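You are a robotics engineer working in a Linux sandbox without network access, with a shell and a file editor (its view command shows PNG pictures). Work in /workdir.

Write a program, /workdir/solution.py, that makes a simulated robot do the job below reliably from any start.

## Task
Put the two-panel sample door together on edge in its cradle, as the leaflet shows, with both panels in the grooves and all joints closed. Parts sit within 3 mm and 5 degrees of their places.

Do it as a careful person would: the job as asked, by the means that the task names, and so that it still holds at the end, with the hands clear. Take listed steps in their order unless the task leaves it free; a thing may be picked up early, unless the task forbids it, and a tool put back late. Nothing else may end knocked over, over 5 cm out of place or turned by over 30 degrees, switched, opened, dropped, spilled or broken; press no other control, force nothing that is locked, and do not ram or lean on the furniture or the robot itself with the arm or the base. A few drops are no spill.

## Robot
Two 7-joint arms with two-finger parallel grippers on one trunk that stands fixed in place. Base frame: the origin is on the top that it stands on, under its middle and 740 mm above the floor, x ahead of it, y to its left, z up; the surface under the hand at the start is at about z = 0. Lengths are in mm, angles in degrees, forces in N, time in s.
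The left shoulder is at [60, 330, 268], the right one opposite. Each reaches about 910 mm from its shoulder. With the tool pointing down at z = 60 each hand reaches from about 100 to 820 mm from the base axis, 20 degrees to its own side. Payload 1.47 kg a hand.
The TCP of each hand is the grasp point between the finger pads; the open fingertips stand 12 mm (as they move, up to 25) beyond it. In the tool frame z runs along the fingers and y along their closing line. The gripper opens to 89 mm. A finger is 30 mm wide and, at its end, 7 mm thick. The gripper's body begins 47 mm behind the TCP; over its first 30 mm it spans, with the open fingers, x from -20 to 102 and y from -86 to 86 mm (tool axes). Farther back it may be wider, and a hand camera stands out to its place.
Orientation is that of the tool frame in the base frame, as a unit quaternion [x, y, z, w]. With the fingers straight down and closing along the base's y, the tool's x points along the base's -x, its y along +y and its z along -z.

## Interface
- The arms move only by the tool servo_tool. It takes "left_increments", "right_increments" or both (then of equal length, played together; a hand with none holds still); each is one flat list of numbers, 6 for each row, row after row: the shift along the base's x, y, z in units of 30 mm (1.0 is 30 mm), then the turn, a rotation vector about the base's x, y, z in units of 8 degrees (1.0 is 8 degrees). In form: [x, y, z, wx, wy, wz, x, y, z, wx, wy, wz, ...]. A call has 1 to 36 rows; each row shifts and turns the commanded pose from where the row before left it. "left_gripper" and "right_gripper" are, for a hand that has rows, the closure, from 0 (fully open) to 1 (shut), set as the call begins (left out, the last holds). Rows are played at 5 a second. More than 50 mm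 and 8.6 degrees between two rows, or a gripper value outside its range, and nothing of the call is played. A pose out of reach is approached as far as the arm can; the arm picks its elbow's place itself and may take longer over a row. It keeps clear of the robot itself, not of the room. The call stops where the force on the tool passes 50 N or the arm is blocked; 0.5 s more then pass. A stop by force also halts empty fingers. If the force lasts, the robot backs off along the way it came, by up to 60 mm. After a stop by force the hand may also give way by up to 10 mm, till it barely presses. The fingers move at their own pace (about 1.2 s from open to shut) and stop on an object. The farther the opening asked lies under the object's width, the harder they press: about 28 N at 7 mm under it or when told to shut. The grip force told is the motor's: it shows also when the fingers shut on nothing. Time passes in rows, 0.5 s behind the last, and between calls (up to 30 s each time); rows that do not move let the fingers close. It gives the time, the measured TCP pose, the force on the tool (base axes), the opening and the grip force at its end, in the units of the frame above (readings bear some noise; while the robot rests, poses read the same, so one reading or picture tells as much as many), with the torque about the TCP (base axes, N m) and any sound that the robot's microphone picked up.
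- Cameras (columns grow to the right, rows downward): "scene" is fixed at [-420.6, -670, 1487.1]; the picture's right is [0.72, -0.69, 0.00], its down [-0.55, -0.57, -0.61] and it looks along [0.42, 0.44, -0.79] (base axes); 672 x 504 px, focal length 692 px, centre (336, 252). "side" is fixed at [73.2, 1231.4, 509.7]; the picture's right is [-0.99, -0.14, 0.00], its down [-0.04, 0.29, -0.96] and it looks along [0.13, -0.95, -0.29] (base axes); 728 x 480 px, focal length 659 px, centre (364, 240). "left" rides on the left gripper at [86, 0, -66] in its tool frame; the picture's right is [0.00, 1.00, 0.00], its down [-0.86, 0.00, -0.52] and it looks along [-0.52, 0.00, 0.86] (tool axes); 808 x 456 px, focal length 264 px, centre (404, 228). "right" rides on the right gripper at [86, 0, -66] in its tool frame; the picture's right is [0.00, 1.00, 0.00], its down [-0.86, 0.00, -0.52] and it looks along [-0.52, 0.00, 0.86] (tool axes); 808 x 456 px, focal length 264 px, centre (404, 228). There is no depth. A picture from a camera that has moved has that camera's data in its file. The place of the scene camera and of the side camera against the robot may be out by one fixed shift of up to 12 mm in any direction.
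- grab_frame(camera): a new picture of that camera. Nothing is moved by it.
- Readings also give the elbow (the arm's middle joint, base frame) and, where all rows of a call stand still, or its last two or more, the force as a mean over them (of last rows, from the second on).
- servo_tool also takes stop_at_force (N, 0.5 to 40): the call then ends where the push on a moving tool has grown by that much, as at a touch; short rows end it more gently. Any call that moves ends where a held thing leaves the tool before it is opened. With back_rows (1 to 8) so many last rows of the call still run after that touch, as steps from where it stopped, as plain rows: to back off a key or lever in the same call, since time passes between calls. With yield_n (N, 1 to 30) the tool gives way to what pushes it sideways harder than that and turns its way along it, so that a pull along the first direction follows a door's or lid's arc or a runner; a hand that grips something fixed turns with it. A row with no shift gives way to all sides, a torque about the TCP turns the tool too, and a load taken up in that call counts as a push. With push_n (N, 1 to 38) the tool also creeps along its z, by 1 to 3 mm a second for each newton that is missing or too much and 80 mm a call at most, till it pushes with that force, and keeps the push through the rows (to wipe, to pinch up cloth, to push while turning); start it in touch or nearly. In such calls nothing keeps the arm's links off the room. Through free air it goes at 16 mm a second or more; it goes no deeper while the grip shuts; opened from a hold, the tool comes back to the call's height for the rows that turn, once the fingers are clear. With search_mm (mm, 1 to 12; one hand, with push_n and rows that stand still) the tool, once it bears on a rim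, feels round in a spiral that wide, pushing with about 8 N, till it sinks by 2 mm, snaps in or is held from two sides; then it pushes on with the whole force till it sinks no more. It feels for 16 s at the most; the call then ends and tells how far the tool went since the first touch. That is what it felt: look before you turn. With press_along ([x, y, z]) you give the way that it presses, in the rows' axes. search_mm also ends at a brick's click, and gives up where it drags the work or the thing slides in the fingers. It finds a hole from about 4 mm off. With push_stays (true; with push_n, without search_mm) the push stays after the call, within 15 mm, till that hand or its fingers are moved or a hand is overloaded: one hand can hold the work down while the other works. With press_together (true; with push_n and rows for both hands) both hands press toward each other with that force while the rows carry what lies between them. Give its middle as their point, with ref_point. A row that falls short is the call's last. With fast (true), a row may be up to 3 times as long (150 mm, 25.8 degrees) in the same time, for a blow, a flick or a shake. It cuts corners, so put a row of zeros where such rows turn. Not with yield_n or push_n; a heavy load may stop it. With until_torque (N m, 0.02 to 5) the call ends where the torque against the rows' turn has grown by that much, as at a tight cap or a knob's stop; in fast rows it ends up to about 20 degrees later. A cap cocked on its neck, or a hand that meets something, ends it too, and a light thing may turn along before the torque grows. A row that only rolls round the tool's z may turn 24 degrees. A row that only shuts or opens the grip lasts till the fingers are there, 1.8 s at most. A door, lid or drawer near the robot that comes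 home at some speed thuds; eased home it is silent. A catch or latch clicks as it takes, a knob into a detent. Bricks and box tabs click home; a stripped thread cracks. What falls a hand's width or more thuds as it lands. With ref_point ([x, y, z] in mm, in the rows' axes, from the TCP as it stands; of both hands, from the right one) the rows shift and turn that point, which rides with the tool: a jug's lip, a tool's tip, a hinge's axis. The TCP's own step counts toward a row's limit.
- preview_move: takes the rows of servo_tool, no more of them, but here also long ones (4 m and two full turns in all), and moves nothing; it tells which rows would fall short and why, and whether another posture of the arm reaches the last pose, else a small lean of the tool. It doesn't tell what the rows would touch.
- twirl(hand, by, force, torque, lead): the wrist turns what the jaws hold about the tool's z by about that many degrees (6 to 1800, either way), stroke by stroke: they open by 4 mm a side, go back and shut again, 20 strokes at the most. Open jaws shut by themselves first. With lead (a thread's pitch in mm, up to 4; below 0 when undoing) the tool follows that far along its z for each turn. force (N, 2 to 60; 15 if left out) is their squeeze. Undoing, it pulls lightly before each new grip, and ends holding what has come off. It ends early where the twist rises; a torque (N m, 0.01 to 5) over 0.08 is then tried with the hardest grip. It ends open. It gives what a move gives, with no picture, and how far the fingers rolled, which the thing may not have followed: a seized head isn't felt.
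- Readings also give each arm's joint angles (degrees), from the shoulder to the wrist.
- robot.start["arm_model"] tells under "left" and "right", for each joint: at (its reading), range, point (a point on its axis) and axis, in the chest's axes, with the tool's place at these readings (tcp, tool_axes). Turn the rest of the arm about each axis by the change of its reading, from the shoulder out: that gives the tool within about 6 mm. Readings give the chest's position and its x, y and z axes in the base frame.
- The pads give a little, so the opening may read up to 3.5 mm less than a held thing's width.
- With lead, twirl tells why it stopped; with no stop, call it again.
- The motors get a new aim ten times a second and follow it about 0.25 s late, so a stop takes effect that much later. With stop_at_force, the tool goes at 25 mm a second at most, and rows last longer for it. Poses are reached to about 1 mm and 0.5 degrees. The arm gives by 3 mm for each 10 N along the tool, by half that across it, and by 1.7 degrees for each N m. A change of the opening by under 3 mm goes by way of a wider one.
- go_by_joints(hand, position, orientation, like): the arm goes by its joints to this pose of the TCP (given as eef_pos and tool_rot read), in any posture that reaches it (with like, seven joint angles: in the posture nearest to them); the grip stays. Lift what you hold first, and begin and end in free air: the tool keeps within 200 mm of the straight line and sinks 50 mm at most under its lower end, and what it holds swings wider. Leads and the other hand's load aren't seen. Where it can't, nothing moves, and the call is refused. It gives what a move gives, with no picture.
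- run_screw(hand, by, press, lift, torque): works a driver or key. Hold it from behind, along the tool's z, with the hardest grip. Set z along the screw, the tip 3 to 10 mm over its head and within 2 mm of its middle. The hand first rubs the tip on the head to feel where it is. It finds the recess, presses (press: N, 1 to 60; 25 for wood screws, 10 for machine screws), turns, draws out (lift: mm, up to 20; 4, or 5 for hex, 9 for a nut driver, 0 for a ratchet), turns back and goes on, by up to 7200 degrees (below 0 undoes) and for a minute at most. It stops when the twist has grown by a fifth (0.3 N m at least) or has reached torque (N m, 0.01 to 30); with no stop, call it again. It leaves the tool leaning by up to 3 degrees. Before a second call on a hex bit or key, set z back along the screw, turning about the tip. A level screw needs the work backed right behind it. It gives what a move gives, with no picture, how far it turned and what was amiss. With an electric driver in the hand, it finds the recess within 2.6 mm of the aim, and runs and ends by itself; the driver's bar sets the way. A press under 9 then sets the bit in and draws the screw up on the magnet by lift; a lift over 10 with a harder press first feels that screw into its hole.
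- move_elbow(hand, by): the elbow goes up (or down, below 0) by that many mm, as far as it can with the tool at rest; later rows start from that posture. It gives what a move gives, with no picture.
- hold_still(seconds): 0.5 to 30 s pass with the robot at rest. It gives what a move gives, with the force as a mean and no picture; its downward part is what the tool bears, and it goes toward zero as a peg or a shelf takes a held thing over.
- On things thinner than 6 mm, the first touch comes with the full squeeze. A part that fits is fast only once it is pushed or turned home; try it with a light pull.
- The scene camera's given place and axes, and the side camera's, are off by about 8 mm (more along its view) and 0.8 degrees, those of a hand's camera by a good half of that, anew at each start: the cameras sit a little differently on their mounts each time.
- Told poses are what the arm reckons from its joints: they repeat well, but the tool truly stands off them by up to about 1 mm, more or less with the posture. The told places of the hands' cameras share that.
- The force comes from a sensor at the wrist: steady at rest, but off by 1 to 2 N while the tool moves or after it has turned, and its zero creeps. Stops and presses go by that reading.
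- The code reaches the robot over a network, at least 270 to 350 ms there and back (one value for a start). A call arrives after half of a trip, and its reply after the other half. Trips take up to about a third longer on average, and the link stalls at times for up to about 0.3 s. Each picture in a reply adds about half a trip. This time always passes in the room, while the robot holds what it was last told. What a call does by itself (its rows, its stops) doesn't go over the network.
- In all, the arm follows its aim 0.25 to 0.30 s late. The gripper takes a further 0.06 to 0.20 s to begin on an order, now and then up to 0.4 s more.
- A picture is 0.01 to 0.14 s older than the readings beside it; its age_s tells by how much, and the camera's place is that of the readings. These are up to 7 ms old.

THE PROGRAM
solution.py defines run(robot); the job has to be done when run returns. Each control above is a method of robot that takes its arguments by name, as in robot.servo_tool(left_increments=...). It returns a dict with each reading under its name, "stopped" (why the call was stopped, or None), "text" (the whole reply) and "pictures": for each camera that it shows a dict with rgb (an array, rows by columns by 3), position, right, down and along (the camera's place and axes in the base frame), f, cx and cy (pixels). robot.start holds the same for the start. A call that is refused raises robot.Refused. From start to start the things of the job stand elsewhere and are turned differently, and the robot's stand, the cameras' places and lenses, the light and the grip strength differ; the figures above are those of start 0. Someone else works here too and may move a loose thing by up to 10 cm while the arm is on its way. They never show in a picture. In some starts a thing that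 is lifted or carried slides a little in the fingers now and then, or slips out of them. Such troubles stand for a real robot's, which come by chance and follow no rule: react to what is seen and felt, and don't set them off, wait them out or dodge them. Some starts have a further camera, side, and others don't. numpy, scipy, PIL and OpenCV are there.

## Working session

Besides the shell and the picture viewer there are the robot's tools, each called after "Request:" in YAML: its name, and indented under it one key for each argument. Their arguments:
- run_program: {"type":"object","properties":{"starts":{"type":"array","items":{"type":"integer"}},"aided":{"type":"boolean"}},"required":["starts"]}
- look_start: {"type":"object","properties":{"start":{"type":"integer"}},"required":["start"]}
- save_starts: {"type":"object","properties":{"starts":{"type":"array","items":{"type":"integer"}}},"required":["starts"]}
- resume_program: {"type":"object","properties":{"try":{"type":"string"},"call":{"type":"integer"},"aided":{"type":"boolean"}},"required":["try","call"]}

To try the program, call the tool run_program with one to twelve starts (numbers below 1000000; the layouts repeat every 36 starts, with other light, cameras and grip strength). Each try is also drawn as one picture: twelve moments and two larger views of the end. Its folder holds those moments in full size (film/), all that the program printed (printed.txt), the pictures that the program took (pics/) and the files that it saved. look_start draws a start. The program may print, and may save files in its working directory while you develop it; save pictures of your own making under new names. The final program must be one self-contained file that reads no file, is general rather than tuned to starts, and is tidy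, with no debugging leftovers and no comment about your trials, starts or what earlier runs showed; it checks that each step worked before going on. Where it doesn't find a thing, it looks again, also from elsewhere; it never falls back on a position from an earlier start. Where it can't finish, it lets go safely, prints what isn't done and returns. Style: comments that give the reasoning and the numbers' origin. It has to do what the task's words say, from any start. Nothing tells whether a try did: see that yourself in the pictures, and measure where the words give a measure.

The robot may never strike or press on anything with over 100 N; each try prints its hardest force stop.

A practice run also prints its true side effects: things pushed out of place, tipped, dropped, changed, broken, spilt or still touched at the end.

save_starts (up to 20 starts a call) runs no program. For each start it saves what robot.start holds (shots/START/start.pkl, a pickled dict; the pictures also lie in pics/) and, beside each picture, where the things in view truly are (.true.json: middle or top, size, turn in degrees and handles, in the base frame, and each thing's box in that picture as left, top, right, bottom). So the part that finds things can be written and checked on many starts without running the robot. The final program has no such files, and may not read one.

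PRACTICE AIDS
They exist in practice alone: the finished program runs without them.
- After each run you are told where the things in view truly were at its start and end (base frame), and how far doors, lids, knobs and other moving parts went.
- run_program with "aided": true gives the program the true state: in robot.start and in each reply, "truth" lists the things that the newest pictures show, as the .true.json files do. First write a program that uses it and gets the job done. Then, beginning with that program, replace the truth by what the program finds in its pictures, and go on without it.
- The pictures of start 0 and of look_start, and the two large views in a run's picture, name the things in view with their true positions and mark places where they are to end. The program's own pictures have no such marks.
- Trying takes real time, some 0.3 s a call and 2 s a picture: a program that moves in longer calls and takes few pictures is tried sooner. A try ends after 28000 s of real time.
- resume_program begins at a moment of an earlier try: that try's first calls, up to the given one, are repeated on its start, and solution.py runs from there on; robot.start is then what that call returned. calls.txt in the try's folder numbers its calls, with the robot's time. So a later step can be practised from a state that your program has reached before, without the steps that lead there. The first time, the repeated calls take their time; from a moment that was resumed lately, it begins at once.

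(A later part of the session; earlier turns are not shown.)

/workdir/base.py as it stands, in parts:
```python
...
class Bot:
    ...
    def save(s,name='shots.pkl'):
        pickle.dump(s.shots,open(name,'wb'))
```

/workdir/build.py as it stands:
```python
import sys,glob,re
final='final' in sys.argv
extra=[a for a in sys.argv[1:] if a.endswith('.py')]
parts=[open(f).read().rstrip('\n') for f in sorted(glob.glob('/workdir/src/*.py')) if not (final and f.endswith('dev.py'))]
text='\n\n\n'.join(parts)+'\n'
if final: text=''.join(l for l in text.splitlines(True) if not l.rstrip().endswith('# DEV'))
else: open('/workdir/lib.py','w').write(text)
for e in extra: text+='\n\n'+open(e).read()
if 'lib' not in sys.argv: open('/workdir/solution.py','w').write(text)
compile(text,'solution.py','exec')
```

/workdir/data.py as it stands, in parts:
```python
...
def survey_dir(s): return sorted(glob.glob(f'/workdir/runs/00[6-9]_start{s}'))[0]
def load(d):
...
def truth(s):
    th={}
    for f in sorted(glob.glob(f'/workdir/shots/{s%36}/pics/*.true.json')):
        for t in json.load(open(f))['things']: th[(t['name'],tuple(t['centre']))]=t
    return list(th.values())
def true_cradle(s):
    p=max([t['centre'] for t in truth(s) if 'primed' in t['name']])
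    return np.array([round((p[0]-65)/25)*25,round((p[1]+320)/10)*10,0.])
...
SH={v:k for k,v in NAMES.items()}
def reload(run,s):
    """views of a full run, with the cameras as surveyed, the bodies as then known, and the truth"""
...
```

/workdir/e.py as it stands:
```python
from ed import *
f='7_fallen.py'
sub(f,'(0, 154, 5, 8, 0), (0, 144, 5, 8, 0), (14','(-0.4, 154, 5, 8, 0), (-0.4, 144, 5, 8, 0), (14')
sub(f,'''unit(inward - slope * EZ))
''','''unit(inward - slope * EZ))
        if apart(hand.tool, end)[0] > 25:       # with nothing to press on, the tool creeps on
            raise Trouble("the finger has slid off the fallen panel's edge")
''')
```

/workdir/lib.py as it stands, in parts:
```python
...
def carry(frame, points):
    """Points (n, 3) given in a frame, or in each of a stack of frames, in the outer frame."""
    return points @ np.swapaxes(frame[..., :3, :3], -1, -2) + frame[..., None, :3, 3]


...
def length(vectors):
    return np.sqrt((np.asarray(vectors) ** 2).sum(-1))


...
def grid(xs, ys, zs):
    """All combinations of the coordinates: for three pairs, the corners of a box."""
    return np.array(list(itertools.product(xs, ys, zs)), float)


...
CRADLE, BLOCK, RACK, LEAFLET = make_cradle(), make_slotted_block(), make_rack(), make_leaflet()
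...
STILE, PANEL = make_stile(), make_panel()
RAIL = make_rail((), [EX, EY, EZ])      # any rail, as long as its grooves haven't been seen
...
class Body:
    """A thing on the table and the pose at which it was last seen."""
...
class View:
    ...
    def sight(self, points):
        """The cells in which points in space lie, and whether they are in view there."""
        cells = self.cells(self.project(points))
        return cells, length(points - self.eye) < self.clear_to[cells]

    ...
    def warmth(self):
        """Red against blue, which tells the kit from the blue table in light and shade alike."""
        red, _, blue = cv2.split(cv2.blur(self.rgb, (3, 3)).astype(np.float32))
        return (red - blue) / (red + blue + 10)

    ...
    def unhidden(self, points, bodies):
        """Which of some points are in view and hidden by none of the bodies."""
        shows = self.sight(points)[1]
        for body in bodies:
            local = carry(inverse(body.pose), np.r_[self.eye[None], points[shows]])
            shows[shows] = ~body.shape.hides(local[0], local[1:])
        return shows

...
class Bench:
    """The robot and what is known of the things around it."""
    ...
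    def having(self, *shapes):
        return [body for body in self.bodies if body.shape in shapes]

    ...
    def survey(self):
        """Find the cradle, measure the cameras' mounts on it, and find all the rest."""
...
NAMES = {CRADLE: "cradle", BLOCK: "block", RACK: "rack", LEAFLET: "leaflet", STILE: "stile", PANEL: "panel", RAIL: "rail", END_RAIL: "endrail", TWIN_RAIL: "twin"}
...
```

```bash
cd /workdir && cat src/2_vision.py
```

```text
# ----------------------------------------------------------------------------------------------
# Vision. Straight edges are matched between pictures into lines in space, the known shapes are
# tried along these lines, and the best tries are fitted to the edges to a fraction of a pixel.
# ----------------------------------------------------------------------------------------------

# Spreads (three shifts, three turns) that the fits allow. The first two are the robot's own
# figures for a camera's mount and for the tool's true place against the told one.
MOUNT_SPREAD = np.array([4, 4, 6, 0.5, 0.5, 0.5])
VIEW_SPREAD = np.array([0.6, 0.6, 0.6, 0.1, 0.1, 0.1])
LOOSE = np.array([30, 30, 30, 20, 20, 20.0])
SNUG = np.array([1, 1, 1, 0.3, 0.3, 0.3])
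UPRIGHT = np.array([30, 30, 0.02, 0.01, 0.01, 20])
CLEAR_SHARE = 0.66      # of a shape's edges; a false pose doesn't show as many


def told_pose(picture):
    axes = Rotation.from_matrix(np.c_[picture["right"], picture["down"], picture["along"]])
    return pose(picture["position"], axes.as_matrix())


class Camera:
    """A hand's camera: its told place in the tool frame and the error of that place."""

    def __init__(self, picture, tool):
        self.mount = inverse(tool) @ told_pose(picture)
        self.error, self.table_warmth = np.zeros(6), 0

    def tool_pose(self, eye, target, roll):
        """The tool's pose for a look at the target, which then shows 8 degrees above the
        picture's middle, away from the fingers."""
        along = unit(target - eye)
        right = unit(np.cross(along, EX + 0.01 * EY))
        axes = np.c_[right, np.cross(along, right), along] @ turn(EZ, roll) @ turn(EX, -8)
        return pose(eye, axes) @ inverse(self.mount)

    def takes_in(self, tool, points):
        """Which points lie well inside the picture, and above the fingertips in it."""
        x, y, z = carry(inverse(tool @ self.mount), points).T
        return (np.abs(x) < 1.35 * z) & (y > -0.75 * z) & ((y < 0.1 * z) | (np.abs(x) > 0.6 * z + y))


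class View:
    """One picture with its camera's pose. robot_balls mark what the robot itself covers."""

    def __init__(self, camera, picture, robot_balls):
        self.camera, self.told, self.tweak = camera, told_pose(picture), np.zeros(6)
        self.focal, self.centre = picture["f"], np.array([picture["cx"], picture["cy"]]) - 0.5
        self.rgb = np.ascontiguousarray(picture["rgb"], np.uint8)
        self.size = np.array(self.rgb.shape[1::-1])
        self.robot_balls = robot_balls

    @property
    def pose(self):
        return self.told @ nudge(self.camera.error + self.tweak)

    @property
    def eye(self):
        return self.pose[:3, 3]

    def rays(self, pixels):
        flat = (pixels - self.centre) / self.focal
        return unit(np.concatenate([flat, np.ones_like(flat[..., :1])], -1)) @ self.pose[:3, :3].T

    def project(self, points):
        """Pixels of points; those behind the camera land far outside the picture."""
        where = self.pose
        local = (points - where[:3, 3]) @ where[:3, :3]
        return self.centre + self.focal * local[..., :2] / np.maximum(local[..., 2:], 1e-3)

    def cells(self, pixels):
        """Array indices of pixels. Those outside fall on the rim, where nothing counts as seen."""
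        whole = (pixels + 0.5).clip(0, self.size - 1).astype(int)
        return whole[..., 1], whole[..., 0]

    @cached_property
    def clear_to(self):
        """For each pixel, how far its ray goes before it meets the robot."""
        coarse = np.stack(np.meshgrid(*[np.arange(1.5, n, 4) for n in self.size]), -1)
        rays, clear = self.rays(coarse), np.full(coarse.shape[:2], FAR, np.uint16)
        for offset, radius in zip(self.robot_balls[:, :3] - self.eye, self.robot_balls[:, 3] + 2):
            if length(offset) > radius + 15:        # not the balls round this very camera
                covered = rays @ offset > np.sqrt(offset @ offset - radius ** 2)
                clear[covered] = np.minimum(clear[covered], length(offset) - radius)
        clear = cv2.morphologyEx(clear, cv2.MORPH_OPEN, np.ones((3, 3)))
        clear = cv2.resize(clear, self.size.tolist(), interpolation=cv2.INTER_NEAREST)
        return np.pad(clear[3:-3, 3:-3], 3)

    def sight(self, points):
        """The cells in which points in space lie, and whether they are in view there."""
        cells = self.cells(self.project(points))
        return cells, length(points - self.eye) < self.clear_to[cells]

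    @cached_property
    def warmth(self):
        """Red against blue, which tells the kit from the blue table in light and shade alike."""
        red, _, blue = cv2.split(cv2.blur(self.rgb, (3, 3)).astype(np.float32))
        return (red - blue) / (red + blue + 10)

    @cached_property
    def nearness(self):
        """For eight directions of an edge, how near each pixel is to such an edge (0 to 255)."""
        smooth = cv2.GaussianBlur(self.rgb, (0, 0), 0.7)
        rows, columns = np.nonzero(cv2.Canny(smooth, 40, 90, L2gradient=True))
        slope = (cv2.Sobel(smooth, cv2.CV_32F, 0, 1) - 1j * cv2.Sobel(smooth, cv2.CV_32F, 1, 0))
        double_angle = np.angle((slope[rows, columns] ** 2).sum(1), deg=True)
        maps = []
        for direction in range(0, 360, 45):
            alike = np.abs(wrap(double_angle - direction)) < 45
            canvas = np.ones(self.rgb.shape[:2], np.uint8)
            canvas[rows[alike], columns[alike]] = 0
            maps.append(255 * np.exp(-(cv2.distanceTransform(canvas, cv2.DIST_L2, 3) / 2.2) ** 2))
        return np.array(maps, np.uint8)

    @cached_property
    def strokes(self):
        """End pixels of the straight edges in brightness and in colour."""
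        channels = self.rgb[..., 1], (self.warmth * 250 + 110).clip(0, 255).astype(np.uint8)
        found = [cv2.createLineSegmentDetector().detect(c.copy())[0] for c in channels]
        ends = np.concatenate([f for f in found if f is not None] + [np.zeros((0, 1, 4))])
        ends = ends.reshape(-1, 2, 2)
        clear = self.clear_to[self.cells(ends.mean(1))] > self.eye[2] - 50
        return ends[clear & (length(ends[:, 1] - ends[:, 0]) > 18)]

    def edginess(self, points, tangents):
        """How well edges through points in space show here (0 to 1), and which are in view."""
        pixels = self.project(points)
        way = self.project(points + tangents) - pixels
        direction = np.round(np.arctan2(way[..., 1], way[..., 0]) * 8 / np.pi).astype(int) % 8
        cells = self.cells(pixels)
        in_view = length(points - self.eye) < self.clear_to[cells]
        return self.nearness[(direction, *cells)] / 255, in_view

    def unhidden(self, points, bodies):
        """Which of some points are in view and hidden by none of the bodies."""
        shows = self.sight(points)[1]
        for body in bodies:
            local = carry(inverse(body.pose), np.r_[self.eye[None], points[shows]])
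            shows[shows] = ~body.shape.hides(local[0], local[1:])
        return shows

    def visible(self, body, bodies):
        """Indices of the body's edge points that nothing known hides."""
        lifted = body.shape.points + 0.2 * body.shape.outward
        shows = self.unhidden(carry(body.pose, lifted), dict.fromkeys([body, *bodies]))
        if body.shape is PANEL:     # its facets are all of one grey: the outline counts most
            inner = PANEL.hides(eye := (inverse(body.pose) @ self.pose)[:3, 3], 2 * lifted - eye)
            shows &= ~inner | (np.arange(len(shows)) % 4 == 0)
        return np.flatnonzero(shows)

    def crossings(self, body, index, reach):
        """Look across the body's edges for the picture's, up to `reach` pixels to each side.

        Returns, for each point and each half pixel of that way, the exact offset and the slope
        of the edge there (0 for none), and the directions looked in.
        """
        points = carry(body.pose, body.shape.points[index])
        pixels = self.project(points)
        way = unit(self.project(points + body.shape.tangents[index] @ body.pose[:3, :3].T) - pixels)
        across, steps = way[:, ::-1] * (1, -1), np.arange(-reach - 1, reach + 1.1, 0.5)
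        profile = 0
        for aside in (-1, 0, 1):
            spots = (pixels + aside * way)[:, None] + steps[:, None] * across[:, None]
            profile = profile + cv2.remap(self.rgb, spots.astype(np.float32), None,
                                          cv2.INTER_CUBIC, borderMode=cv2.BORDER_REPLICATE) / 3
        # Slopes count against the brightness there, so that edges in the shade weigh as much.
        profile *= 200 / (profile.mean((1, 2), keepdims=True) + 20)
        slope = length(profile[:, 2:] - profile[:, :-2])
        before, here, after = slope[:, :-2], slope[:, 1:-1], slope[:, 2:]
        offsets = steps[2:-2] + (before - after) / np.minimum(before - 2 * here + after, -1e-6) / 4
        peaks = (here > before) & (here >= after)
        return offsets * peaks, here * peaks, across

    def offsets(self, body, index, reach):
        """Offsets to the likeliest edges, their weights and the directions looked in."""
        offsets, slopes, across = self.crossings(body, index, reach)
        best = np.arange(len(index)), (slopes * np.exp(-2 * (offsets / reach) ** 2)).argmax(1)
        return offsets[best], ((slopes[best] - 10) / 25).clip(0, 1), across     # grain stays under 10

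    def rates(self, body, index, across):
        """By how many pixels edge points move across for a nudge of the body, and of the view."""
        relative, points = inverse(self.pose) @ body.pose, body.shape.points[index]
        local = carry(relative, points)
        rate = np.c_[across, -(across * local[:, :2]).sum(1) / local[:, 2]] * self.focal / local[:, 2:]
        own = rate @ relative[:3, :3]
        by_view = -np.c_[rate, np.radians(np.cross(local, rate))]
        return {body: np.c_[own, np.radians(np.cross(points, own))],
                self: by_view, self.camera: by_view}


def calibrate(views):
    """First estimate of the cameras' mounts: rays to the same spot in two pictures must meet."""
    sift, rays = cv2.SIFT_create(1500, contrastThreshold=0.02), []
    spots = [sift.detectAndCompute(cv2.cvtColor(view.rgb, cv2.COLOR_RGB2GRAY),
                                   np.uint8(view.clear_to == FAR)) for view in views]
    for (a, (keys_a, looks_a)), (b, (keys_b, looks_b)) in itertools.combinations(zip(views, spots), 2):
        if min(len(keys_a), len(keys_b)) > 1 and 60 < length(a.eye - b.eye) < 550:
            pairs = np.array([(keys_a[best.queryIdx].pt, keys_b[best.trainIdx].pt) for best, second
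                              in cv2.BFMatcher().knnMatch(looks_a, looks_b, 2)
                              if best.distance < 0.8 * second.distance]).reshape(-1, 2, 2)
            rays.append((a, b, pairs - 0.25))       # SIFT's pixels are a quarter off
    cameras = list(dict.fromkeys(view.camera for view in views))

    def misses(errors):
        for camera, error in zip(cameras, errors.reshape(-1, 6)):
            camera.error = error * MOUNT_SPREAD
        pixels = [errors / 3]
        for a, b, pairs in rays:
            base, ray_b = unit(b.eye - a.eye), b.rays(pairs[:, 1])
            normal_a, normal_b = np.cross(base, a.rays(pairs[:, 0])), np.cross(base, ray_b)
            pixels.append(a.focal * (normal_a * ray_b).sum(1)
                          / np.hypot(length(normal_a), length(normal_b)))
        return np.concatenate(pixels)

    errors = np.zeros(6 * len(cameras))
    for tolerance in (3, 0.5):
        errors = least_squares(misses, errors, loss="cauchy", f_scale=tolerance, max_nfev=15).x
    log("calibrated", (np.abs(misses(errors)) < 0.5).sum(), len(misses(errors)), *[c.error for c in cameras])  # DEV
    misses(errors)
    for camera in cameras:
        # The table is the bluest thing in view, whatever the camera's colour cast.
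        camera.table_warmth = np.median([np.percentile(view.warmth, 15)
                                         for view in views if view.camera is camera])
    for view in views:
        del view.clear_to       # it was drawn for the uncorrected camera


def leap(mover, sights, spread, reach):
    """The nudge of a body or view that brings most points onto edges, of all within reach.

    Thin shadows and the lips of grooves lie a pixel or two apart and would trap a plain fit.
    """
    tables, rates = [np.zeros((1, 4 * reach + 3))], [np.zeros((1, 6))]
    for view, body, index in sights:
        _, slopes, across = view.crossings(body, index, reach)
        merits = np.pad(np.sqrt(((slopes - 10) / 70).clip(0, 1)), ((0, 0), (1, 1)))
        tables.append(cv2.filter2D(merits, -1, np.array([[0.1, 0.6, 1, 0.6, 0.1]])))
        tables[-1][:, [0, -1]] = 0
        rates.append(view.rates(body, index, across)[mover])
    table, rates = np.concatenate(tables), np.concatenate(rates)
    # Line searches along the six axes and along random mixes that are scaled to show alike.
    normal = rates.T @ rates / len(rates) + np.diag(spread ** -2.0)
    ways = np.random.default_rng(0).multivariate_normal(np.zeros(6), inverse(normal), 24)
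    ways = np.r_[np.eye(6), inverse(normal), ways]
    ways /= np.maximum(np.abs(rates @ ways.T).max(0), length(ways / spread))[:, None]
    steps = (np.arange(-reach, reach + 0.1, 0.5)[:, None, None] * ways).reshape(-1, 6)
    best, moves = np.zeros(6), 2 * (steps @ rates.T + reach) + 1.5
    for _ in range(6):
        cells = (moves + 2 * rates @ best).clip(0, 4 * reach + 2).astype(int)
        merits = table[np.arange(len(table)), cells].sum(1) - length((best + steps) / spread) ** 2
        best = best + steps[merits.argmax()]
    return best


def fit(views, spreads, bodies, reach=4, anchors=(), cameras=()):
    """Move bodies till their edges lie on the pictures', which may be `reach` pixels away.

    spreads: the bodies to move, each with how far it may be off, in its own axes.
    bodies: all that may hide them. anchors: bodies that stay, and so pin down the views, which
    may then shift a little. cameras: those whose mounts are fitted too.
    Returns the spread that is left of each moved body.
    """
    def settle():
        for mover, slot in slots.items():
            if mover in origins:
                mover.pose = origins[mover] @ nudge(drift[slot])
            elif mover in cameras:
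                mover.error = drift[slot]
            else:
                mover.tweak = drift[slot]

    loose_views = views if anchors or cameras else []
    movers = {**dict.fromkeys(cameras, MOUNT_SPREAD), **dict.fromkeys(loose_views, VIEW_SPREAD),
              **spreads}
    slots = {mover: np.arange(6) + 6 * i for i, mover in enumerate(movers)}
    prior = np.concatenate(list(movers.values())) ** -2.0
    origins = {body: body.pose for body in spreads}
    drift = np.concatenate([camera.error for camera in cameras]
                           + [view.tweak for view in loose_views] + [np.zeros(6 * len(spreads))])
    sights = [(view, body, index) for view in views for body in [*spreads, *anchors]
              if len(index := view.visible(body, bodies)) > 2]
    for mover in [*loose_views, *spreads]:
        own = [(view, body, index) for view, body, index in sights
               if body is mover or (view is mover and body in (anchors or spreads))]
        drift[slots[mover]] += leap(mover, own, movers[mover], reach)
        settle()
    for near in (2, 1.5, 1.5, 1.5):     # Gauss-Newton steps
        normal, pull = np.diag(prior), -prior * drift
        for view, body, index in sights:
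            offsets, weights, across = view.offsets(body, index, near)
            weights = weights / (1 + (3 * offsets / near) ** 2) ** 2
            rates = view.rates(body, index, across)
            jacobian = np.hstack([rates[mover] for mover in rates if mover in slots])
            slot = np.concatenate([slots[mover] for mover in rates if mover in slots])
            normal[np.ix_(slot, slot)] += jacobian.T @ (jacobian * weights[:, None])
            pull[slot] += jacobian.T @ (weights * offsets)
        drift += np.linalg.solve(normal, pull)
        settle()
    left = np.sqrt(np.diag(inverse(normal)))
    return {body: left[slots[body]] for body in spreads}


def support(views, body, bodies):
    """How many of the body's edge points show in the pictures, and how many should."""
    shown = expected = 0
    for view in views:
        index = view.visible(body, bodies)
        if len(index):
            offsets, weights, _ = view.offsets(body, index, 1.5)
            shown += (np.minimum(4 * weights, 1) * np.exp(-(offsets / 0.9) ** 4)).sum()
            expected += len(index)
    return shown, expected


def lines_in_space(views):
    """End points of the straight edges on which three views or more agree, the best first."""
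    found = []
    for view in views:
        ends, tries = view.rays(view.strokes), []
        normals = unit(np.cross(ends[:, 0], ends[:, 1]))
        for other in views:
            if not 40 < length(other.eye - view.eye) < 600:
                continue
            # A stroke and its camera span a plane; two such planes cut in the edge itself.
            theirs = other.rays(other.strokes)
            planes = unit(np.cross(theirs[:, 0], theirs[:, 1]))
            depths = (planes @ (other.eye - view.eye)) / (ends @ planes.T + 1e-9)
            heights = view.eye[2] + depths * ends[..., 2:]
            i, j = np.nonzero(((heights > -3) & (heights < 350) & (depths > 60)).all(1)
                              & (np.abs(normals @ planes.T) < 0.985))
            lines = view.eye + depths[i, :, j][..., None] * ends[i]
            way = theirs[j, 1] - theirs[j, 0]
            shares = np.einsum("nek,nk->ne", unit(lines - other.eye) - theirs[j, :1], way)
            shares = np.sort(shares, 1) / (way * way).sum(1, keepdims=True)
            overlap = np.ptp(shares.clip(0, 1), axis=1) / np.maximum(1, np.ptp(shares, axis=1))
            keep = (overlap > 0.4) & (np.abs(length(lines[:, 1] - lines[:, 0]) - 235) < 200)
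            tries.append((i[keep], lines[keep]))
        if not tries:
            continue
        stroke, lines = map(np.concatenate, zip(*tries))
        points = np.linspace(lines[:, 0], lines[:, 1], 8, axis=1)
        tangents, merit = unit(lines[:, 1:] - lines[:, :1]), 0
        for other in views:
            shows, in_view = other.edginess(points, tangents)
            merit = merit + (shows * in_view).mean(1) ** 3 - 0.15 * in_view.mean(1)
        order = np.argsort(-merit)
        best = order[np.unique(stroke[order], return_index=True)[1]]
        found += [(merit[i], lines[i], view.eye) for i in best if merit[i] > 1.3]
    found.sort(key=lambda entry: -entry[0] * np.sqrt(length(entry[1][1] - entry[1][0])))
    rest, distinct = np.reshape([(*line, eye) for _, line, eye in found], (-1, 3, 3)), []
    while len(rest):
        # A better line accounts for every stroke that it runs along in that stroke's picture.
        (a, b, _), rest = rest[0], rest[1:]
        distinct.append((a, b))
        eyes = rest[:, 2:]
        ends, ray_a, ray_b = unit(rest[:, :2] - eyes), unit(a - eyes), unit(b - eyes)
        aside = np.abs((ends * unit(np.cross(ray_a, ray_b))).sum(-1)).max(1)
        along = length(ends - (ray_a + ray_b) / 2) / length(ray_b - ray_a)
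        rest = rest[(aside * views[0].focal > 2) | (along.max(1) > 0.9)]
    return np.reshape(distinct, (-1, 2, 3))


def coloured_like(views, shape, points):
    """For sets of points in space, the share of their sightings that has the shape's colour.

    Against the table, wood is warmer by 0.17 to 0.38, primer and paper by 0.12 to 0.24.
    """
    least, most = (0.08, 0.29) if shape in (PANEL, LEAFLET) else (0.13, 1)
    fitting = seen = 0
    for view in views:
        cells, in_view = view.sight(points)
        warmth = view.warmth[cells] - view.camera.table_warmth
        fitting = fitting + (in_view & (warmth > least) & (warmth < most)).sum(-1)
        seen = seen + in_view.sum(-1)
    return fitting / np.maximum(seen, 2 * points.shape[-2])


def poses_along(shape, line):
    """Poses in which one of the shape's ridges runs along a line, in steps of about 7 mm."""
    def frame(ends):
        way = unit(ends[1] - ends[0])
        side = unit(np.cross(EZ + 1e-6 * EX, way))
        return pose(ends[0], np.c_[way, side, np.cross(way, side)])

    rolls = np.arange(0, 360, 3 if shape is PANEL else 9)
    if shape in FIXTURES:
        level = np.c_[line[:, :2], [line[:, 2].mean()] * 2]
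        line, rolls = level, rolls[:int(length(level - line).max() < 3)]
    found = [np.zeros((0, 4, 4))]
    for ridge in shape.ridges:
        whole, seen = length(ridge[1] - ridge[0]), length(line[1] - line[0])
        if 0.3 * whole < seen < whole + 10:
            slides = np.linspace(3, seen - whole - 3, int((whole - seen + 10) / 7) + 2)
            steps = pose(slides[:, None, None] * EX, turn(EX, rolls)).reshape(-1, 4, 4)
            found.append(frame(line) @ steps @ inverse(frame(ridge)))
    found = np.concatenate(found)
    if shape in FIXTURES:
        found = found[(np.abs(found[:, 2, 3]) < 7) & (found[:, 2, 2] > 0.99)]
        found[:, 2, 3] = 0
    return found


def likeness(views, shape, poses):
    """Quick scores of a stack of poses: the share of the sketch that lies on edges."""
    points, tangents, shows = shape.sketch
    points, tangents = carry(poses, points), tangents @ np.swapaxes(poses[:, :3, :3], 1, 2)
    shown = expected = 0
    for view in views:
        cell = (4 * unit(view.eye - points) @ poses[:, :3, :3] + 4.5).astype(int) @ (81, 9, 1)
        edginess, in_view = view.edginess(points, tangents)
        in_view &= shows[cell, np.arange(points.shape[1])]
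        shown, expected = shown + (edginess * in_view).sum(1), expected + in_view.sum(1)
    return shown / (expected + 20)


def sunk(body, bodies, depth):
    """Whether a body would reach that deep into the table or into another body."""
    def enters(a, b):
        local = carry(inverse(b.pose) @ a.pose, a.shape.probes)
        if b.shape in RAILS:        # grooves and mortises may well hold something
            local = local[np.abs(local[:, 1]) < HALF_WIDE - GROOVE_DEPTH - depth]
        elif b.shape is STILE:
            local = local[local[:, 2] < -depth]
        boxes = [(carry(inverse(frame), local), low, high) for frame, low, high in b.shape.boxes]
        return any(((points > low + depth) & (points < high - depth)).all(1).sum() > 1
                   for points, low, high in boxes)

    return body.points()[:, 2].min() < -depth - 1 or any(
        enters(body, other) or enters(other, body)
        or (other.shape is body.shape is PANEL and length(body.place - other.place) < 25)
        for other in bodies if other is not body)


def afloat(body, bodies):
    """Whether a body would hang in the air, higher up than an unseen part could bear it."""
    points = body.points()
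    borne = points[:, 2] < 50
    for other in bodies:
        borne |= other.shape.holds(carry(inverse(other.pose), points), 6)
    round_middle = (points[borne] - body.place) @ (turn(EZ, np.arange(0, 360, 20)) @ EX).T
    return round_middle.max(0, initial=-FAR).min() < -35


def best_along(views, line, shape, bodies):
    """Quick scores and poses of the best few tries of a shape along a line."""
    middle = line.mean(0)
    views = [view for view in views if view.sight(middle)[1]]
    views = sorted(views, key=lambda view: length(view.eye - middle))[:7]
    core = grid(*np.linspace(shape.low, shape.high, 5)[[1, 3]].T)
    if shape is LEAFLET:
        core = (shape.corners + shape.corners.mean(0)) / 2
    poses = poses_along(shape, line)
    poses = poses[(poses[:, 2, :3] @ shape.corners.T).min(1) + poses[:, 2, 3] > -6]
    poses = poses[coloured_like(views, shape, carry(poses, core)) > 0.65]
    for body in bodies:
        if length(body.points() - middle).min() < 200:
            poses = poses[~body.shape.holds(carry(inverse(body.pose) @ poses, core)).any(1)]
    if not len(poses):
        return []
    scores = likeness(views, shape, poses)
    return [(scores[i], poses[i]) for i in np.argsort(-scores)[:4]]


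def best_fit(views, shape, poses, bodies, spread, overlap=2.5):
    """Fit a shape from each of some poses; the body that explains most edges, if any does.

    A true pose shows 0.6 to 0.9 of its edges; the rack shows less while the panels in it
    aren't known. A very good fit may overlap other bodies by more, since what falls against a
    thing also shifts it.
    """
    least = 0.3 if shape is RACK else 0.5
    best, most = None, 15
    for where in poses:
        body = Body(shape, where)
        for reach in (5, 2):
            fit(views, {body: spread}, bodies, reach)
        shown, expected = support(views, body, bodies)
        body.share = shown / (expected + 1)
        if shown - least * expected > most and not sunk(
                body, bodies, 7 if body.share > CLEAR_SHARE else overlap):
            best, most = body, shown - least * expected
    return best


def distinct(shape, poses, count, by):
    """The first few of some poses that put the shape at least so far from one another."""
    kept = []
    for where in poses:
        corners = carry(where @ np.array(shape.twins), grid(*zip(shape.low, shape.high)))
        if all(length(corners - other).max(1).min() > by for _, other in kept):
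            kept.append((where, corners[0]))
            if len(kept) == count:
                break
    return [where for where, _ in kept]


def find(views, lines, shape, bodies, most=1):
    """Up to `most` bodies of a shape that aren't among the known ones, the surest first."""
    points = np.linspace(lines[:, 0], lines[:, 1], 5, axis=1)
    fresh, tries, found = coloured_like(views, shape, points) > 0.15, {}, []
    while len(found) < most:
        known = bodies + found
        for body in known:
            margin = 12 if body.shape is LEAFLET else 2
            fresh &= body.shape.holds(carry(inverse(body.pose), points), margin).mean(1) < 0.7
        for i in np.flatnonzero(fresh):
            if i not in tries and sum(bool(tries[j]) for j in tries if fresh[j]) < 40:
                tries[i] = best_along(views, lines[i], shape, known)
        ranked = sorted(itertools.chain(*tries.values()), key=lambda entry: -entry[0])
        poses = (where for _, where in ranked if not sunk(Body(shape, where), found, 4)
                 and (shape in FIXTURES or not afloat(Body(shape, where), known)))
        body = best_fit(views, shape, distinct(shape, poses, 10, 6), known,
                        UPRIGHT if shape in FIXTURES else LOOSE)
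        if body is None:
            break
        found.append(body)
    return found


def find_near(views, shape, guess, bodies, spread, pivot=(0, 0, 0)):
    """The body at about a guessed pose, or None. spread: how far it may be off, in its own
    axes, where it turns about the pivot."""
    random, pivot, pool = np.random.default_rng(0), pose(pivot), guess[None]
    for scale in (1, 0.4, 0.15):
        steps = pivot @ nudge(random.normal(size=(400, 6)) * spread * scale) @ inverse(pivot)
        pool = np.r_[pool, pool[np.arange(400) % len(pool)] @ steps]
        pool = pool[np.argsort(-likeness(views, shape, pool))]
        pool = np.array(distinct(shape, pool, 8, 2))
    return best_fit(views, shape, [guess, *pool[:3]], bodies, 3 * np.array(spread, float), 7)


def groove_signs(views, part, bodies):
    """Evidence for (above 0) or against a groove in each narrow side of a rail or stile.

    Across a plain side the brightness runs evenly, to 0.1 of itself; a groove breaks it by 0.4
    to 1.4.
    """
    signs, frame = np.zeros(2), part.pose @ pose(axes=turn(EX, 90 * (part.shape is STILE)))
    for view, (i, side) in itertools.product(views, enumerate(both(HALF_WIDE + 0.3))):
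        points = carry(frame, grid(np.linspace(-6, 6, 9), [side], np.linspace(-55, 55, 23)))
        lanes = view.unhidden(points, bodies).reshape(9, -1).all(0)
        pixels = view.project(points).reshape(9, -1, 2)
        (u, v), (du, dv) = unit(pixels[4, 12] - pixels[4, 10]), pixels[-1, 11] - pixels[0, 11]
        breadth = abs(u * dv - v * du)      # under 4 pixels, blur mixes the side with the rest
        if lanes.sum() > 7 and breadth > 4:
            profile = np.median(cv2.remap(view.rgb[..., 0], pixels[:, lanes].astype(np.float32),
                                          None, cv2.INTER_LINEAR), 1)
            uneven = np.ptp(profile - np.linspace(*profile[[0, -1]], 9)) / (profile.mean() + 1)
            GROOVE_LOG.append((i, breadth, uneven, profile, lanes.mean()))  # DEV
            signs[i] += lanes.mean() * min(1, breadth / 4 - 1) * np.log(uneven.clip(0.1, 1) / 0.26)
    return signs
```

```bash
cd /workdir && cat mont.py; grep calibrated runs/037_start133/log.txt; cat > t26.py <<'E'
from data import *
cams,V=reload('037',133)
print({h:c.table_warmth for h,c in cams.items()})
for v in V[:12]: print(v.hand, np.percentile(v.warmth,[5,15,30,50]).round(2))
ims=[cv2.resize(v.rgb,None,fx=.55,fy=.55,interpolation=cv2.INTER_AREA) for v in V[:12]]
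Image.fromarray(np.vstack([np.hstack(ims[i:i+3]) for i in range(0,12,3)])).save('v/a.png')
E
python3 t26.py
```

```text
import sys
from PIL import Image
def mont(files,out,cols=2,scale=1.0,rot=False):
    ims=[f if isinstance(f,Image.Image) else (Image.open(f) if isinstance(f,str) else Image.fromarray(f)) for f in files]
    ims=[i.convert('RGB') for i in ims]
    if rot: ims=[i.rotate(180) for i in ims]
    if scale!=1: ims=[i.resize((int(i.width*scale),int(i.height*scale)),Image.BICUBIC) for i in ims]
    w=max(i.width for i in ims); h=max(i.height for i in ims)
    W=Image.new('RGB',(w*min(cols,len(ims)),h*((len(ims)+cols-1)//cols)))
    for k,i in enumerate(ims): W.paste(i,(w*(k%cols),h*(k//cols)))
    W.save(out)
if __name__=='__main__':
    mont(sys.argv[4:],sys.argv[1],int(sys.argv[2]),float(sys.argv[3]))
[c41 p11 t76 u4] calibrated 608 2591 [ 1.23 -4.14 -1.76 0.37 -0.2 0.23] [ 2. -0.59 -2.08 0.09 0.38 0.33]
{'left': np.float32(-0.05785559), 'right': np.float32(-0.19987053)}
left [-0.08 -0.06 -0.04  0.  ]
left [-0.08 -0.07 -0.04 -0.01]
left [-0.06 -0.04 -0.01  0.  ]
left [-0.07 -0.06 -0.03  0.01]
left [-0.06 -0.05 -0.02  0.07]
left [-0.07 -0.06 -0.04  0.  ]
right [-0.22 -0.19 -0.16 -0.07]
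right [-0.22 -0.21 -0.17 -0.08]
right [-0.22 -0.2  -0.18 -0.08]
right [-0.22 -0.2  -0.18 -0.09]
right [-0.21 -0.2  -0.17 -0.11]
right [-0.21 -0.18 -0.15 -0.06]
```

View /workdir/v/a.png

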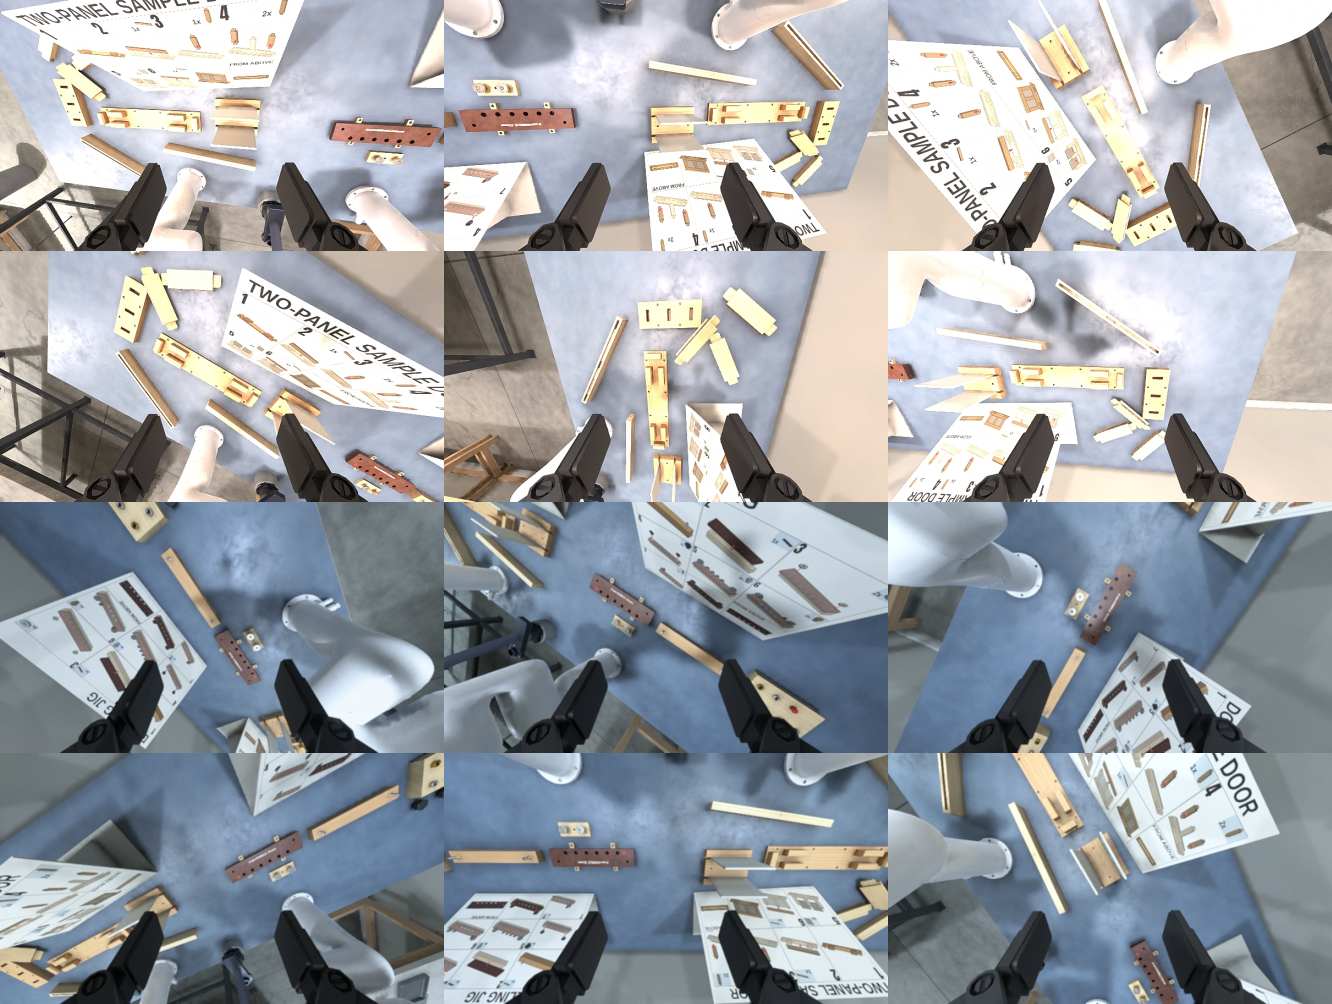

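```bash
cd /workdir && cat > t27.py <<'E'
from data import *
seen={}
for d in sorted(glob.glob('runs/*_start*')):
    s=int(d.split('start')[1])
    for h in ('left','right'):
        fs=sorted(glob.glob(d+f'/pics/0??_{h}.png'))[1:7]
        if len(fs)<5 or (s,h) in seen: continue
        W=[];B=[];C=[];S=[]
        for f in fs:
            rgb=np.array(Image.open(f).convert('RGB')); b=cv2.blur(rgb,(3,3)).astype(np.float32)
            w=(b[...,0]-b[...,2])/(b[...,0]+b[...,2]+10); t=np.percentile(w,15); W.append(t)
            B.append(np.median(b[w<t],0)); C.append((rgb[...,0]>250).mean()); S.append(np.percentile(np.abs(cv2.Laplacian(rgb[...,1],cv2.CV_32F)),[50,99.5]))
        seen[s,h]=(np.median(W),np.median(B,0),np.mean(C),np.mean(S,0),d)
L=sorted(seen.items(),key=lambda kv:kv[1][1][1])
print(len(L))
for k,v in L[:5]+L[len(L)//2:len(L)//2+1]+L[-14:]: print(k,'%.2f'%v[0],v[1],'clip %.2f'%v[2],v[3].round(),v[4])
print(np.percentile([v[0] for v in seen.values()],[0,1,5,25,50,75,95,99,100]).round(2))
pickle.dump(seen,open('meas/looks.pkl','wb'))
E
python3 t27.py
```

```text
190
(120, 'left') -0.05 [75. 80. 85.] clip 0.00 [  6. 164.] runs/036_start120
(0, 'right') -0.10 [75.5 87.5 96. ] clip 0.00 [ 5. 92.] runs/006_start0
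(136, 'right') -0.13 [ 80.5  94.  108. ] clip 0.00 [ 4. 79.] runs/037_start136
(132, 'left') -0.09 [ 87.5  94.5 108. ] clip 0.00 [  2. 123.] runs/036_start132
(27, 'right') -0.12 [ 85.   97.5 112. ] clip 0.00 [ 3. 58.] runs/009_start27
(18, 'left') -0.09 [108.  122.  134.5] clip 0.01 [ 4. 52.] runs/008_start18
(142, 'left') -0.07 [131.  143.  157.5] clip 0.02 [ 4. 59.] runs/037_start142
(100, 'left') -0.09 [129.5 145.  159. ] clip 0.12 [ 5. 67.] runs/027_start100
(55, 'left') -0.10 [129. 146. 163.] clip 0.05 [ 3. 41.] runs/015_start55
(62, 'left') -0.09 [133.5 147.5 165. ] clip 0.04 [ 5. 42.] runs/017_start62
(63, 'left') -0.14 [124.  149.5 170.5] clip 0.05 [ 2. 86.] runs/016_start63
(53, 'left') -0.16 [122.5 151.5 175.5] clip 0.04 [  4. 190.] runs/015_start53
(124, 'left') -0.08 [135.5 151.5 164. ] clip 0.05 [  2. 130.] runs/037_start124
(115, 'right') -0.09 [135. 152. 165.] clip 0.16 [  3. 169.] runs/037_start115
(20, 'right') -0.12 [134.5 153.5 174. ] clip 0.18 [  4. 159.] runs/008_start20
(67, 'left') -0.07 [143.  156.  169.5] clip 0.05 [ 3. 86.] runs/016_start67
(1, 'left') -0.10 [138. 158. 172.] clip 0.07 [  5. 170.] runs/006_start1
(139, 'left') -0.11 [138.5 159.  178. ] clip 0.03 [ 3. 80.] runs/037_start139
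(70, 'left') -0.08 [149.5 166.  180.5] clip 0.07 [  5. 191.] runs/016_start70
(133, 'left') -0.06 [178.  185.5 204.5] clip 0.23 [  3. 281.] runs/037_start133
[-0.2  -0.2  -0.16 -0.12 -0.1  -0.08 -0.05 -0.02  0.01]
```

```bash
cd /workdir && cat > t28.py <<'E'
from data import *
def stats(run,s):
    cams,V=reload(run,s); B=[Body(SH[n],p) for n,p in pickle.load(open(f'meas/found{s%36}.pkl','rb'))[0]]
    for h in ('left','right'):
        o=f'{s} {h} tw {cams[h].table_warmth:.2f} '
        for nm,shs in (('wood',(STILE,RAIL)),('panel',(PANEL,)),('leaf',(LEAFLET,))):
            w=[];r=[]
            for b in B:
                if b.shape not in shs: continue
                sh=b.shape; core=grid(*np.linspace(sh.low,sh.high,5)[[1,3]].T)
                if sh is LEAFLET: core=(sh.corners+sh.corners.mean(0))/2
                for v in V[:12]:
                    if v.hand!=h: continue
                    P=carry(b.pose,core); c,iv=v.sight(P); iv&=v.unhidden(P,[x for x in B if x is not b])
                    w+=list((v.warmth[c]-v.camera.table_warmth)[iv]); r+=list(v.rgb[c][iv,0])
            if w: o+=f'| {nm} {np.percentile(w,[10,30,50,70,90]).round(2)} R {np.percentile(r,[20,50,80]).round()}'
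        print(o)
for a in (('037',133),('016',70),('037',115),('036',120),('037',136),('037',124)): stats(*a)
L=pickle.load(open('meas/looks.pkl','rb'))
print([(k,round(v[0],2),v[1],v[4]) for k,v in sorted(L.items(),key=lambda kv:-kv[1][0])[:5]])
E
python3 t28.py
```

```text
133 left tw -0.06 | wood [0.06 0.09 0.14 0.17 0.3 ] R [210. 255. 255.]| panel [0.1  0.14 0.16 0.19 0.21] R [212. 228. 255.]| leaf [0.06 0.06 0.06 0.07 0.11] R [255. 255. 255.]
133 right tw -0.20 | wood [0.25 0.28 0.31 0.32 0.34] R [108. 204. 237.]| panel [0.15 0.17 0.19 0.21 0.23] R [120. 133. 140.]| leaf [0.17 0.17 0.17 0.17 0.17] R [213. 224. 231.]
70 left tw -0.08 | wood [0.11 0.15 0.17 0.23 0.33] R [181. 254. 255.]| panel [0.13 0.17 0.19 0.22 0.28] R [174. 182. 193.]| leaf [0.08 0.08 0.08 0.08 0.09] R [255. 255. 255.]
70 right tw -0.04 | wood [0.24 0.29 0.3  0.31 0.32] R [ 99. 213. 234.]| panel [0.13 0.15 0.2  0.22 0.25] R [103. 115. 128.]| leaf [0.14 0.14 0.14 0.14 0.15] R [194. 208. 216.]
115 left tw -0.08 | wood [0.2  0.23 0.26 0.28 0.31] R [164. 217. 236.]| panel [0.13 0.14 0.16 0.18 0.27] R [129. 134. 143.]| leaf [0.12 0.13 0.13 0.14 0.15] R [220. 232. 238.]
115 right tw -0.09 | wood [0.14 0.18 0.21 0.25 0.29] R [181. 255. 255.]| panel [0.13 0.15 0.18 0.2  0.23] R [137. 160. 179.]| leaf [0.09 0.09 0.11 0.13 0.14] R [253. 254. 255.]
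120 left tw -0.05 | wood [0.27 0.29 0.3  0.31 0.34] R [ 86. 161. 179.]| panel [0.16 0.18 0.2  0.22 0.25] R [ 84.  95. 106.]| leaf [0.14 0.15 0.15 0.16 0.17] R [150. 162. 184.]
120 right tw -0.09 | wood [0.26 0.28 0.29 0.3  0.31] R [143. 213. 225.]| panel [0.16 0.18 0.19 0.22 0.24] R [104. 112. 129.]| leaf [0.14 0.15 0.15 0.15 0.15] R [193. 204. 210.]
136 left tw -0.10 | wood [0.23 0.26 0.28 0.29 0.32] R [141. 247. 255.]| panel [0.13 0.16 0.18 0.19 0.24] R [128. 146. 170.]| leaf [0.14 0.14 0.14 0.15 0.15] R [209. 222. 244.]
136 right tw -0.13 | wood [0.28 0.29 0.3  0.32 0.34] R [ 81. 115. 197.]| panel [0.15 0.17 0.19 0.21 0.24] R [ 89. 104. 123.]| leaf [0.15 0.15 0.15 0.15 0.16] R [161. 169. 183.]
124 left tw -0.08 | wood [0.15 0.18 0.21 0.25 0.3 ] R [173. 254. 255.]| panel [0.13 0.16 0.19 0.23 0.25] R [151. 158. 170.]| leaf [0.1 0.1 0.1 0.1 0.1] R [255. 255. 255.]
124 right tw -0.13 | wood [0.28 0.3  0.3  0.31 0.32] R [126. 226. 236.]| panel [0.15 0.16 0.19 0.21 0.24] R [104. 113. 123.]| leaf [0.15 0.15 0.15 0.16 0.16] R [186. 198. 209.]
[((108, 'left'), np.float32(0.01), array([139. , 136.5, 139. ], dtype=float32), 'runs/036_start108'), ((117, 'left'), np.float32(0.01), array([133.5, 131.5, 135. ], dtype=float32), 'runs/036_start117'), ((11, 'left'), np.float32(-0.02), array([134.5, 138. , 143. ], dtype=float32), 'runs/007_start11'), ((32, 'right'), np.float32(-0.02), array([100.5, 104. , 107. ], dtype=float32), 'runs/009_start32'), ((117, 'right'), np.float32(-0.03), array([104. , 107.5, 113.5], dtype=float32), 'runs/036_start117')]
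```

```bash
cd /workdir && cat ed.py; sed -i "s#'src/#'#" e.py; python3 e.py && python3 build.py lib; cat > t29.py <<'E'
"""surveys under simulated exposure: t29.py MODE [layouts]"""
from data import *
import lib
from multiprocessing import Pool
class R: Refused=Exception
MODES=dict(over=(190,0,1.0),overwarm=(185,.09,0.6),under=(58,0,0),cold=(185,-.1,0),sharp=(125,0,1.6),blur=(110,0,-1),same=None)
def alter(views,mode):
    if not MODES[mode]: return
    g,cast,sharp=MODES[mode]; rnd=np.random.default_rng(0)
    for h in ('left','right'):
        vs=[v for v in views if v.hand==h]
        t=np.median([np.median(v.rgb[v.warmth<np.percentile(v.warmth,15)],0) for v in vs],0)
        want=g*np.array([0.89*(1+cast),1,1.1*(1-cast)])
        for v in vs:
            x=v.rgb.astype(np.float32); b=cv2.GaussianBlur(x,(0,0),1.0)
            lap=np.percentile(np.abs(cv2.Laplacian(v.rgb[...,1],cv2.CV_32F)),99.5)/t[1]
            k=sharp*np.clip((1.4-lap)/0.8,0,1) if sharp>0 else sharp*np.clip(lap/0.8,0,1)
            x=(x+k*(x-b))*want/t+rnd.normal(0,1.5 if mode=='under' else .5,x.shape)
            v.rgb=x.clip(0,255).astype(np.uint8); v.__dict__.pop('warmth',None)
def one(a):
    mode,s=a
    lib.log=lambda *a:None; t0=time.time()
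    d=survey_dir(s) if s<36 else sorted(glob.glob(f'runs/*_start{s}'))[-1]
    cams,views,Rc=load(d); r=R(); r.start=dict(Rc[0][1],pictures=Rc[0][2]) if s>=36 else pickle.load(open(f'shots/{s}/start.pkl','rb')); b=Bench(r)
    views=views[:12]; alter(views,mode)
    for h in b.hands: h.camera=cams[h.name]; h.slide=lambda *a:None
    b.look_over=lambda j:[] if j else views[:12]; b.look_round=lambda *a:[]
    try: b.survey()
    except Trouble as e: return f'{mode} {s} {e}'+' '*40
    B=b.bodies; T=truth(s); o='%s %2d c%s'%(mode,s,(B[0].place-true_cradle(s))[:2].round(1)); bad=length((B[0].place-true_cradle(s)))>3
    for sh,n,nm in ((LEAFLET,1,'leaflet'),(STILE,2,'stile'),(BLOCK,1,''),(RACK,1,''),(PANEL,2,'primed'),(RAIL,3,'rail')):
        f=b.having(sh)
        ref=np.array([t['centre'] for t in T if nm in t['name']]) if nm else true_cradle(s)[None]+((30,-320,0) if sh is RACK else (49,300,0))
        o+='|'+('' if len(f)==n else ' MISSING'+NAMES[sh]); bad|=len(f)!=n
        e=[length(ref-(carry(x.pose,np.array([[97,0,133.]]))[0] if sh is LEAFLET else x.place)).min() for x in f]; bad|=any(x>(12 if sh is LEAFLET else 5) for x in e)
        o+=' '.join('%d(%d)'%(x,y.share*10) for x,y in zip(e,f))
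    ex=b.extent-[[0,true_cradle(s)[1]],true_cradle(s)[:2]]
    return (o+' %ds '%(time.time()-t0)+str(ex.ravel().round().astype(int)) if bad or os.environ.get('ALL') else str(s))
if __name__=='__main__':
    S=[int(a) for a in sys.argv[2:]] or range(36)
    with Pool(2) as p:
        for r in p.imap(one,[(m,s) for m in sys.argv[1].split(',') for s in S]): print(r,end='\n' if len(r)>40 else '; ',flush=True)
E
ALL=1 python3 t29.py same 133 70 108 124
```

```text
def sub(f,a,b,n=1):
    f='/workdir/src/'+f if not f.startswith('/') else f
    s=open(f).read(); assert s.count(a)>=1,(f,a); open(f,'w').write(s.replace(a,b,n))
def span(f,a,b,new):
    """replace from the start of a up to the start of b (None: the end)"""
    f='/workdir/src/'+f
    s=open(f).read(); i=s.index(a); j=len(s) if b is None else s.index(b,i+1); open(f,'w').write(s[:i]+new+s[j:])
same 133 c[-0.  -0.3]|0(6)|1(8) 0(9)|1(7)|0(7)|1(7) 1(7)|1(7) 1(8) 0(8) 38s [ -55 -570  400  590]
same 70 c[-0.1 -0.3]|0(8)|0(9) 0(9)|0(7)|0(7)|1(8) 0(8)|1(7) 0(8) 1(8) 39s [ -55 -570  400  600]
same 108 c[0.8 0. ]|0(8)|1(9) 1(9)|2(6)|0(7)|1(8) 1(8)|0(8) 0(8) 1(8) 45s [ -54 -570  401  600]
same 124 c[0.  0.3]|0(8)|1(8) 0(8)|0(7)|0(7)|1(7) 1(7)|1(8) 0(8) 0(7) 42s [ -55 -570  400  600]
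```

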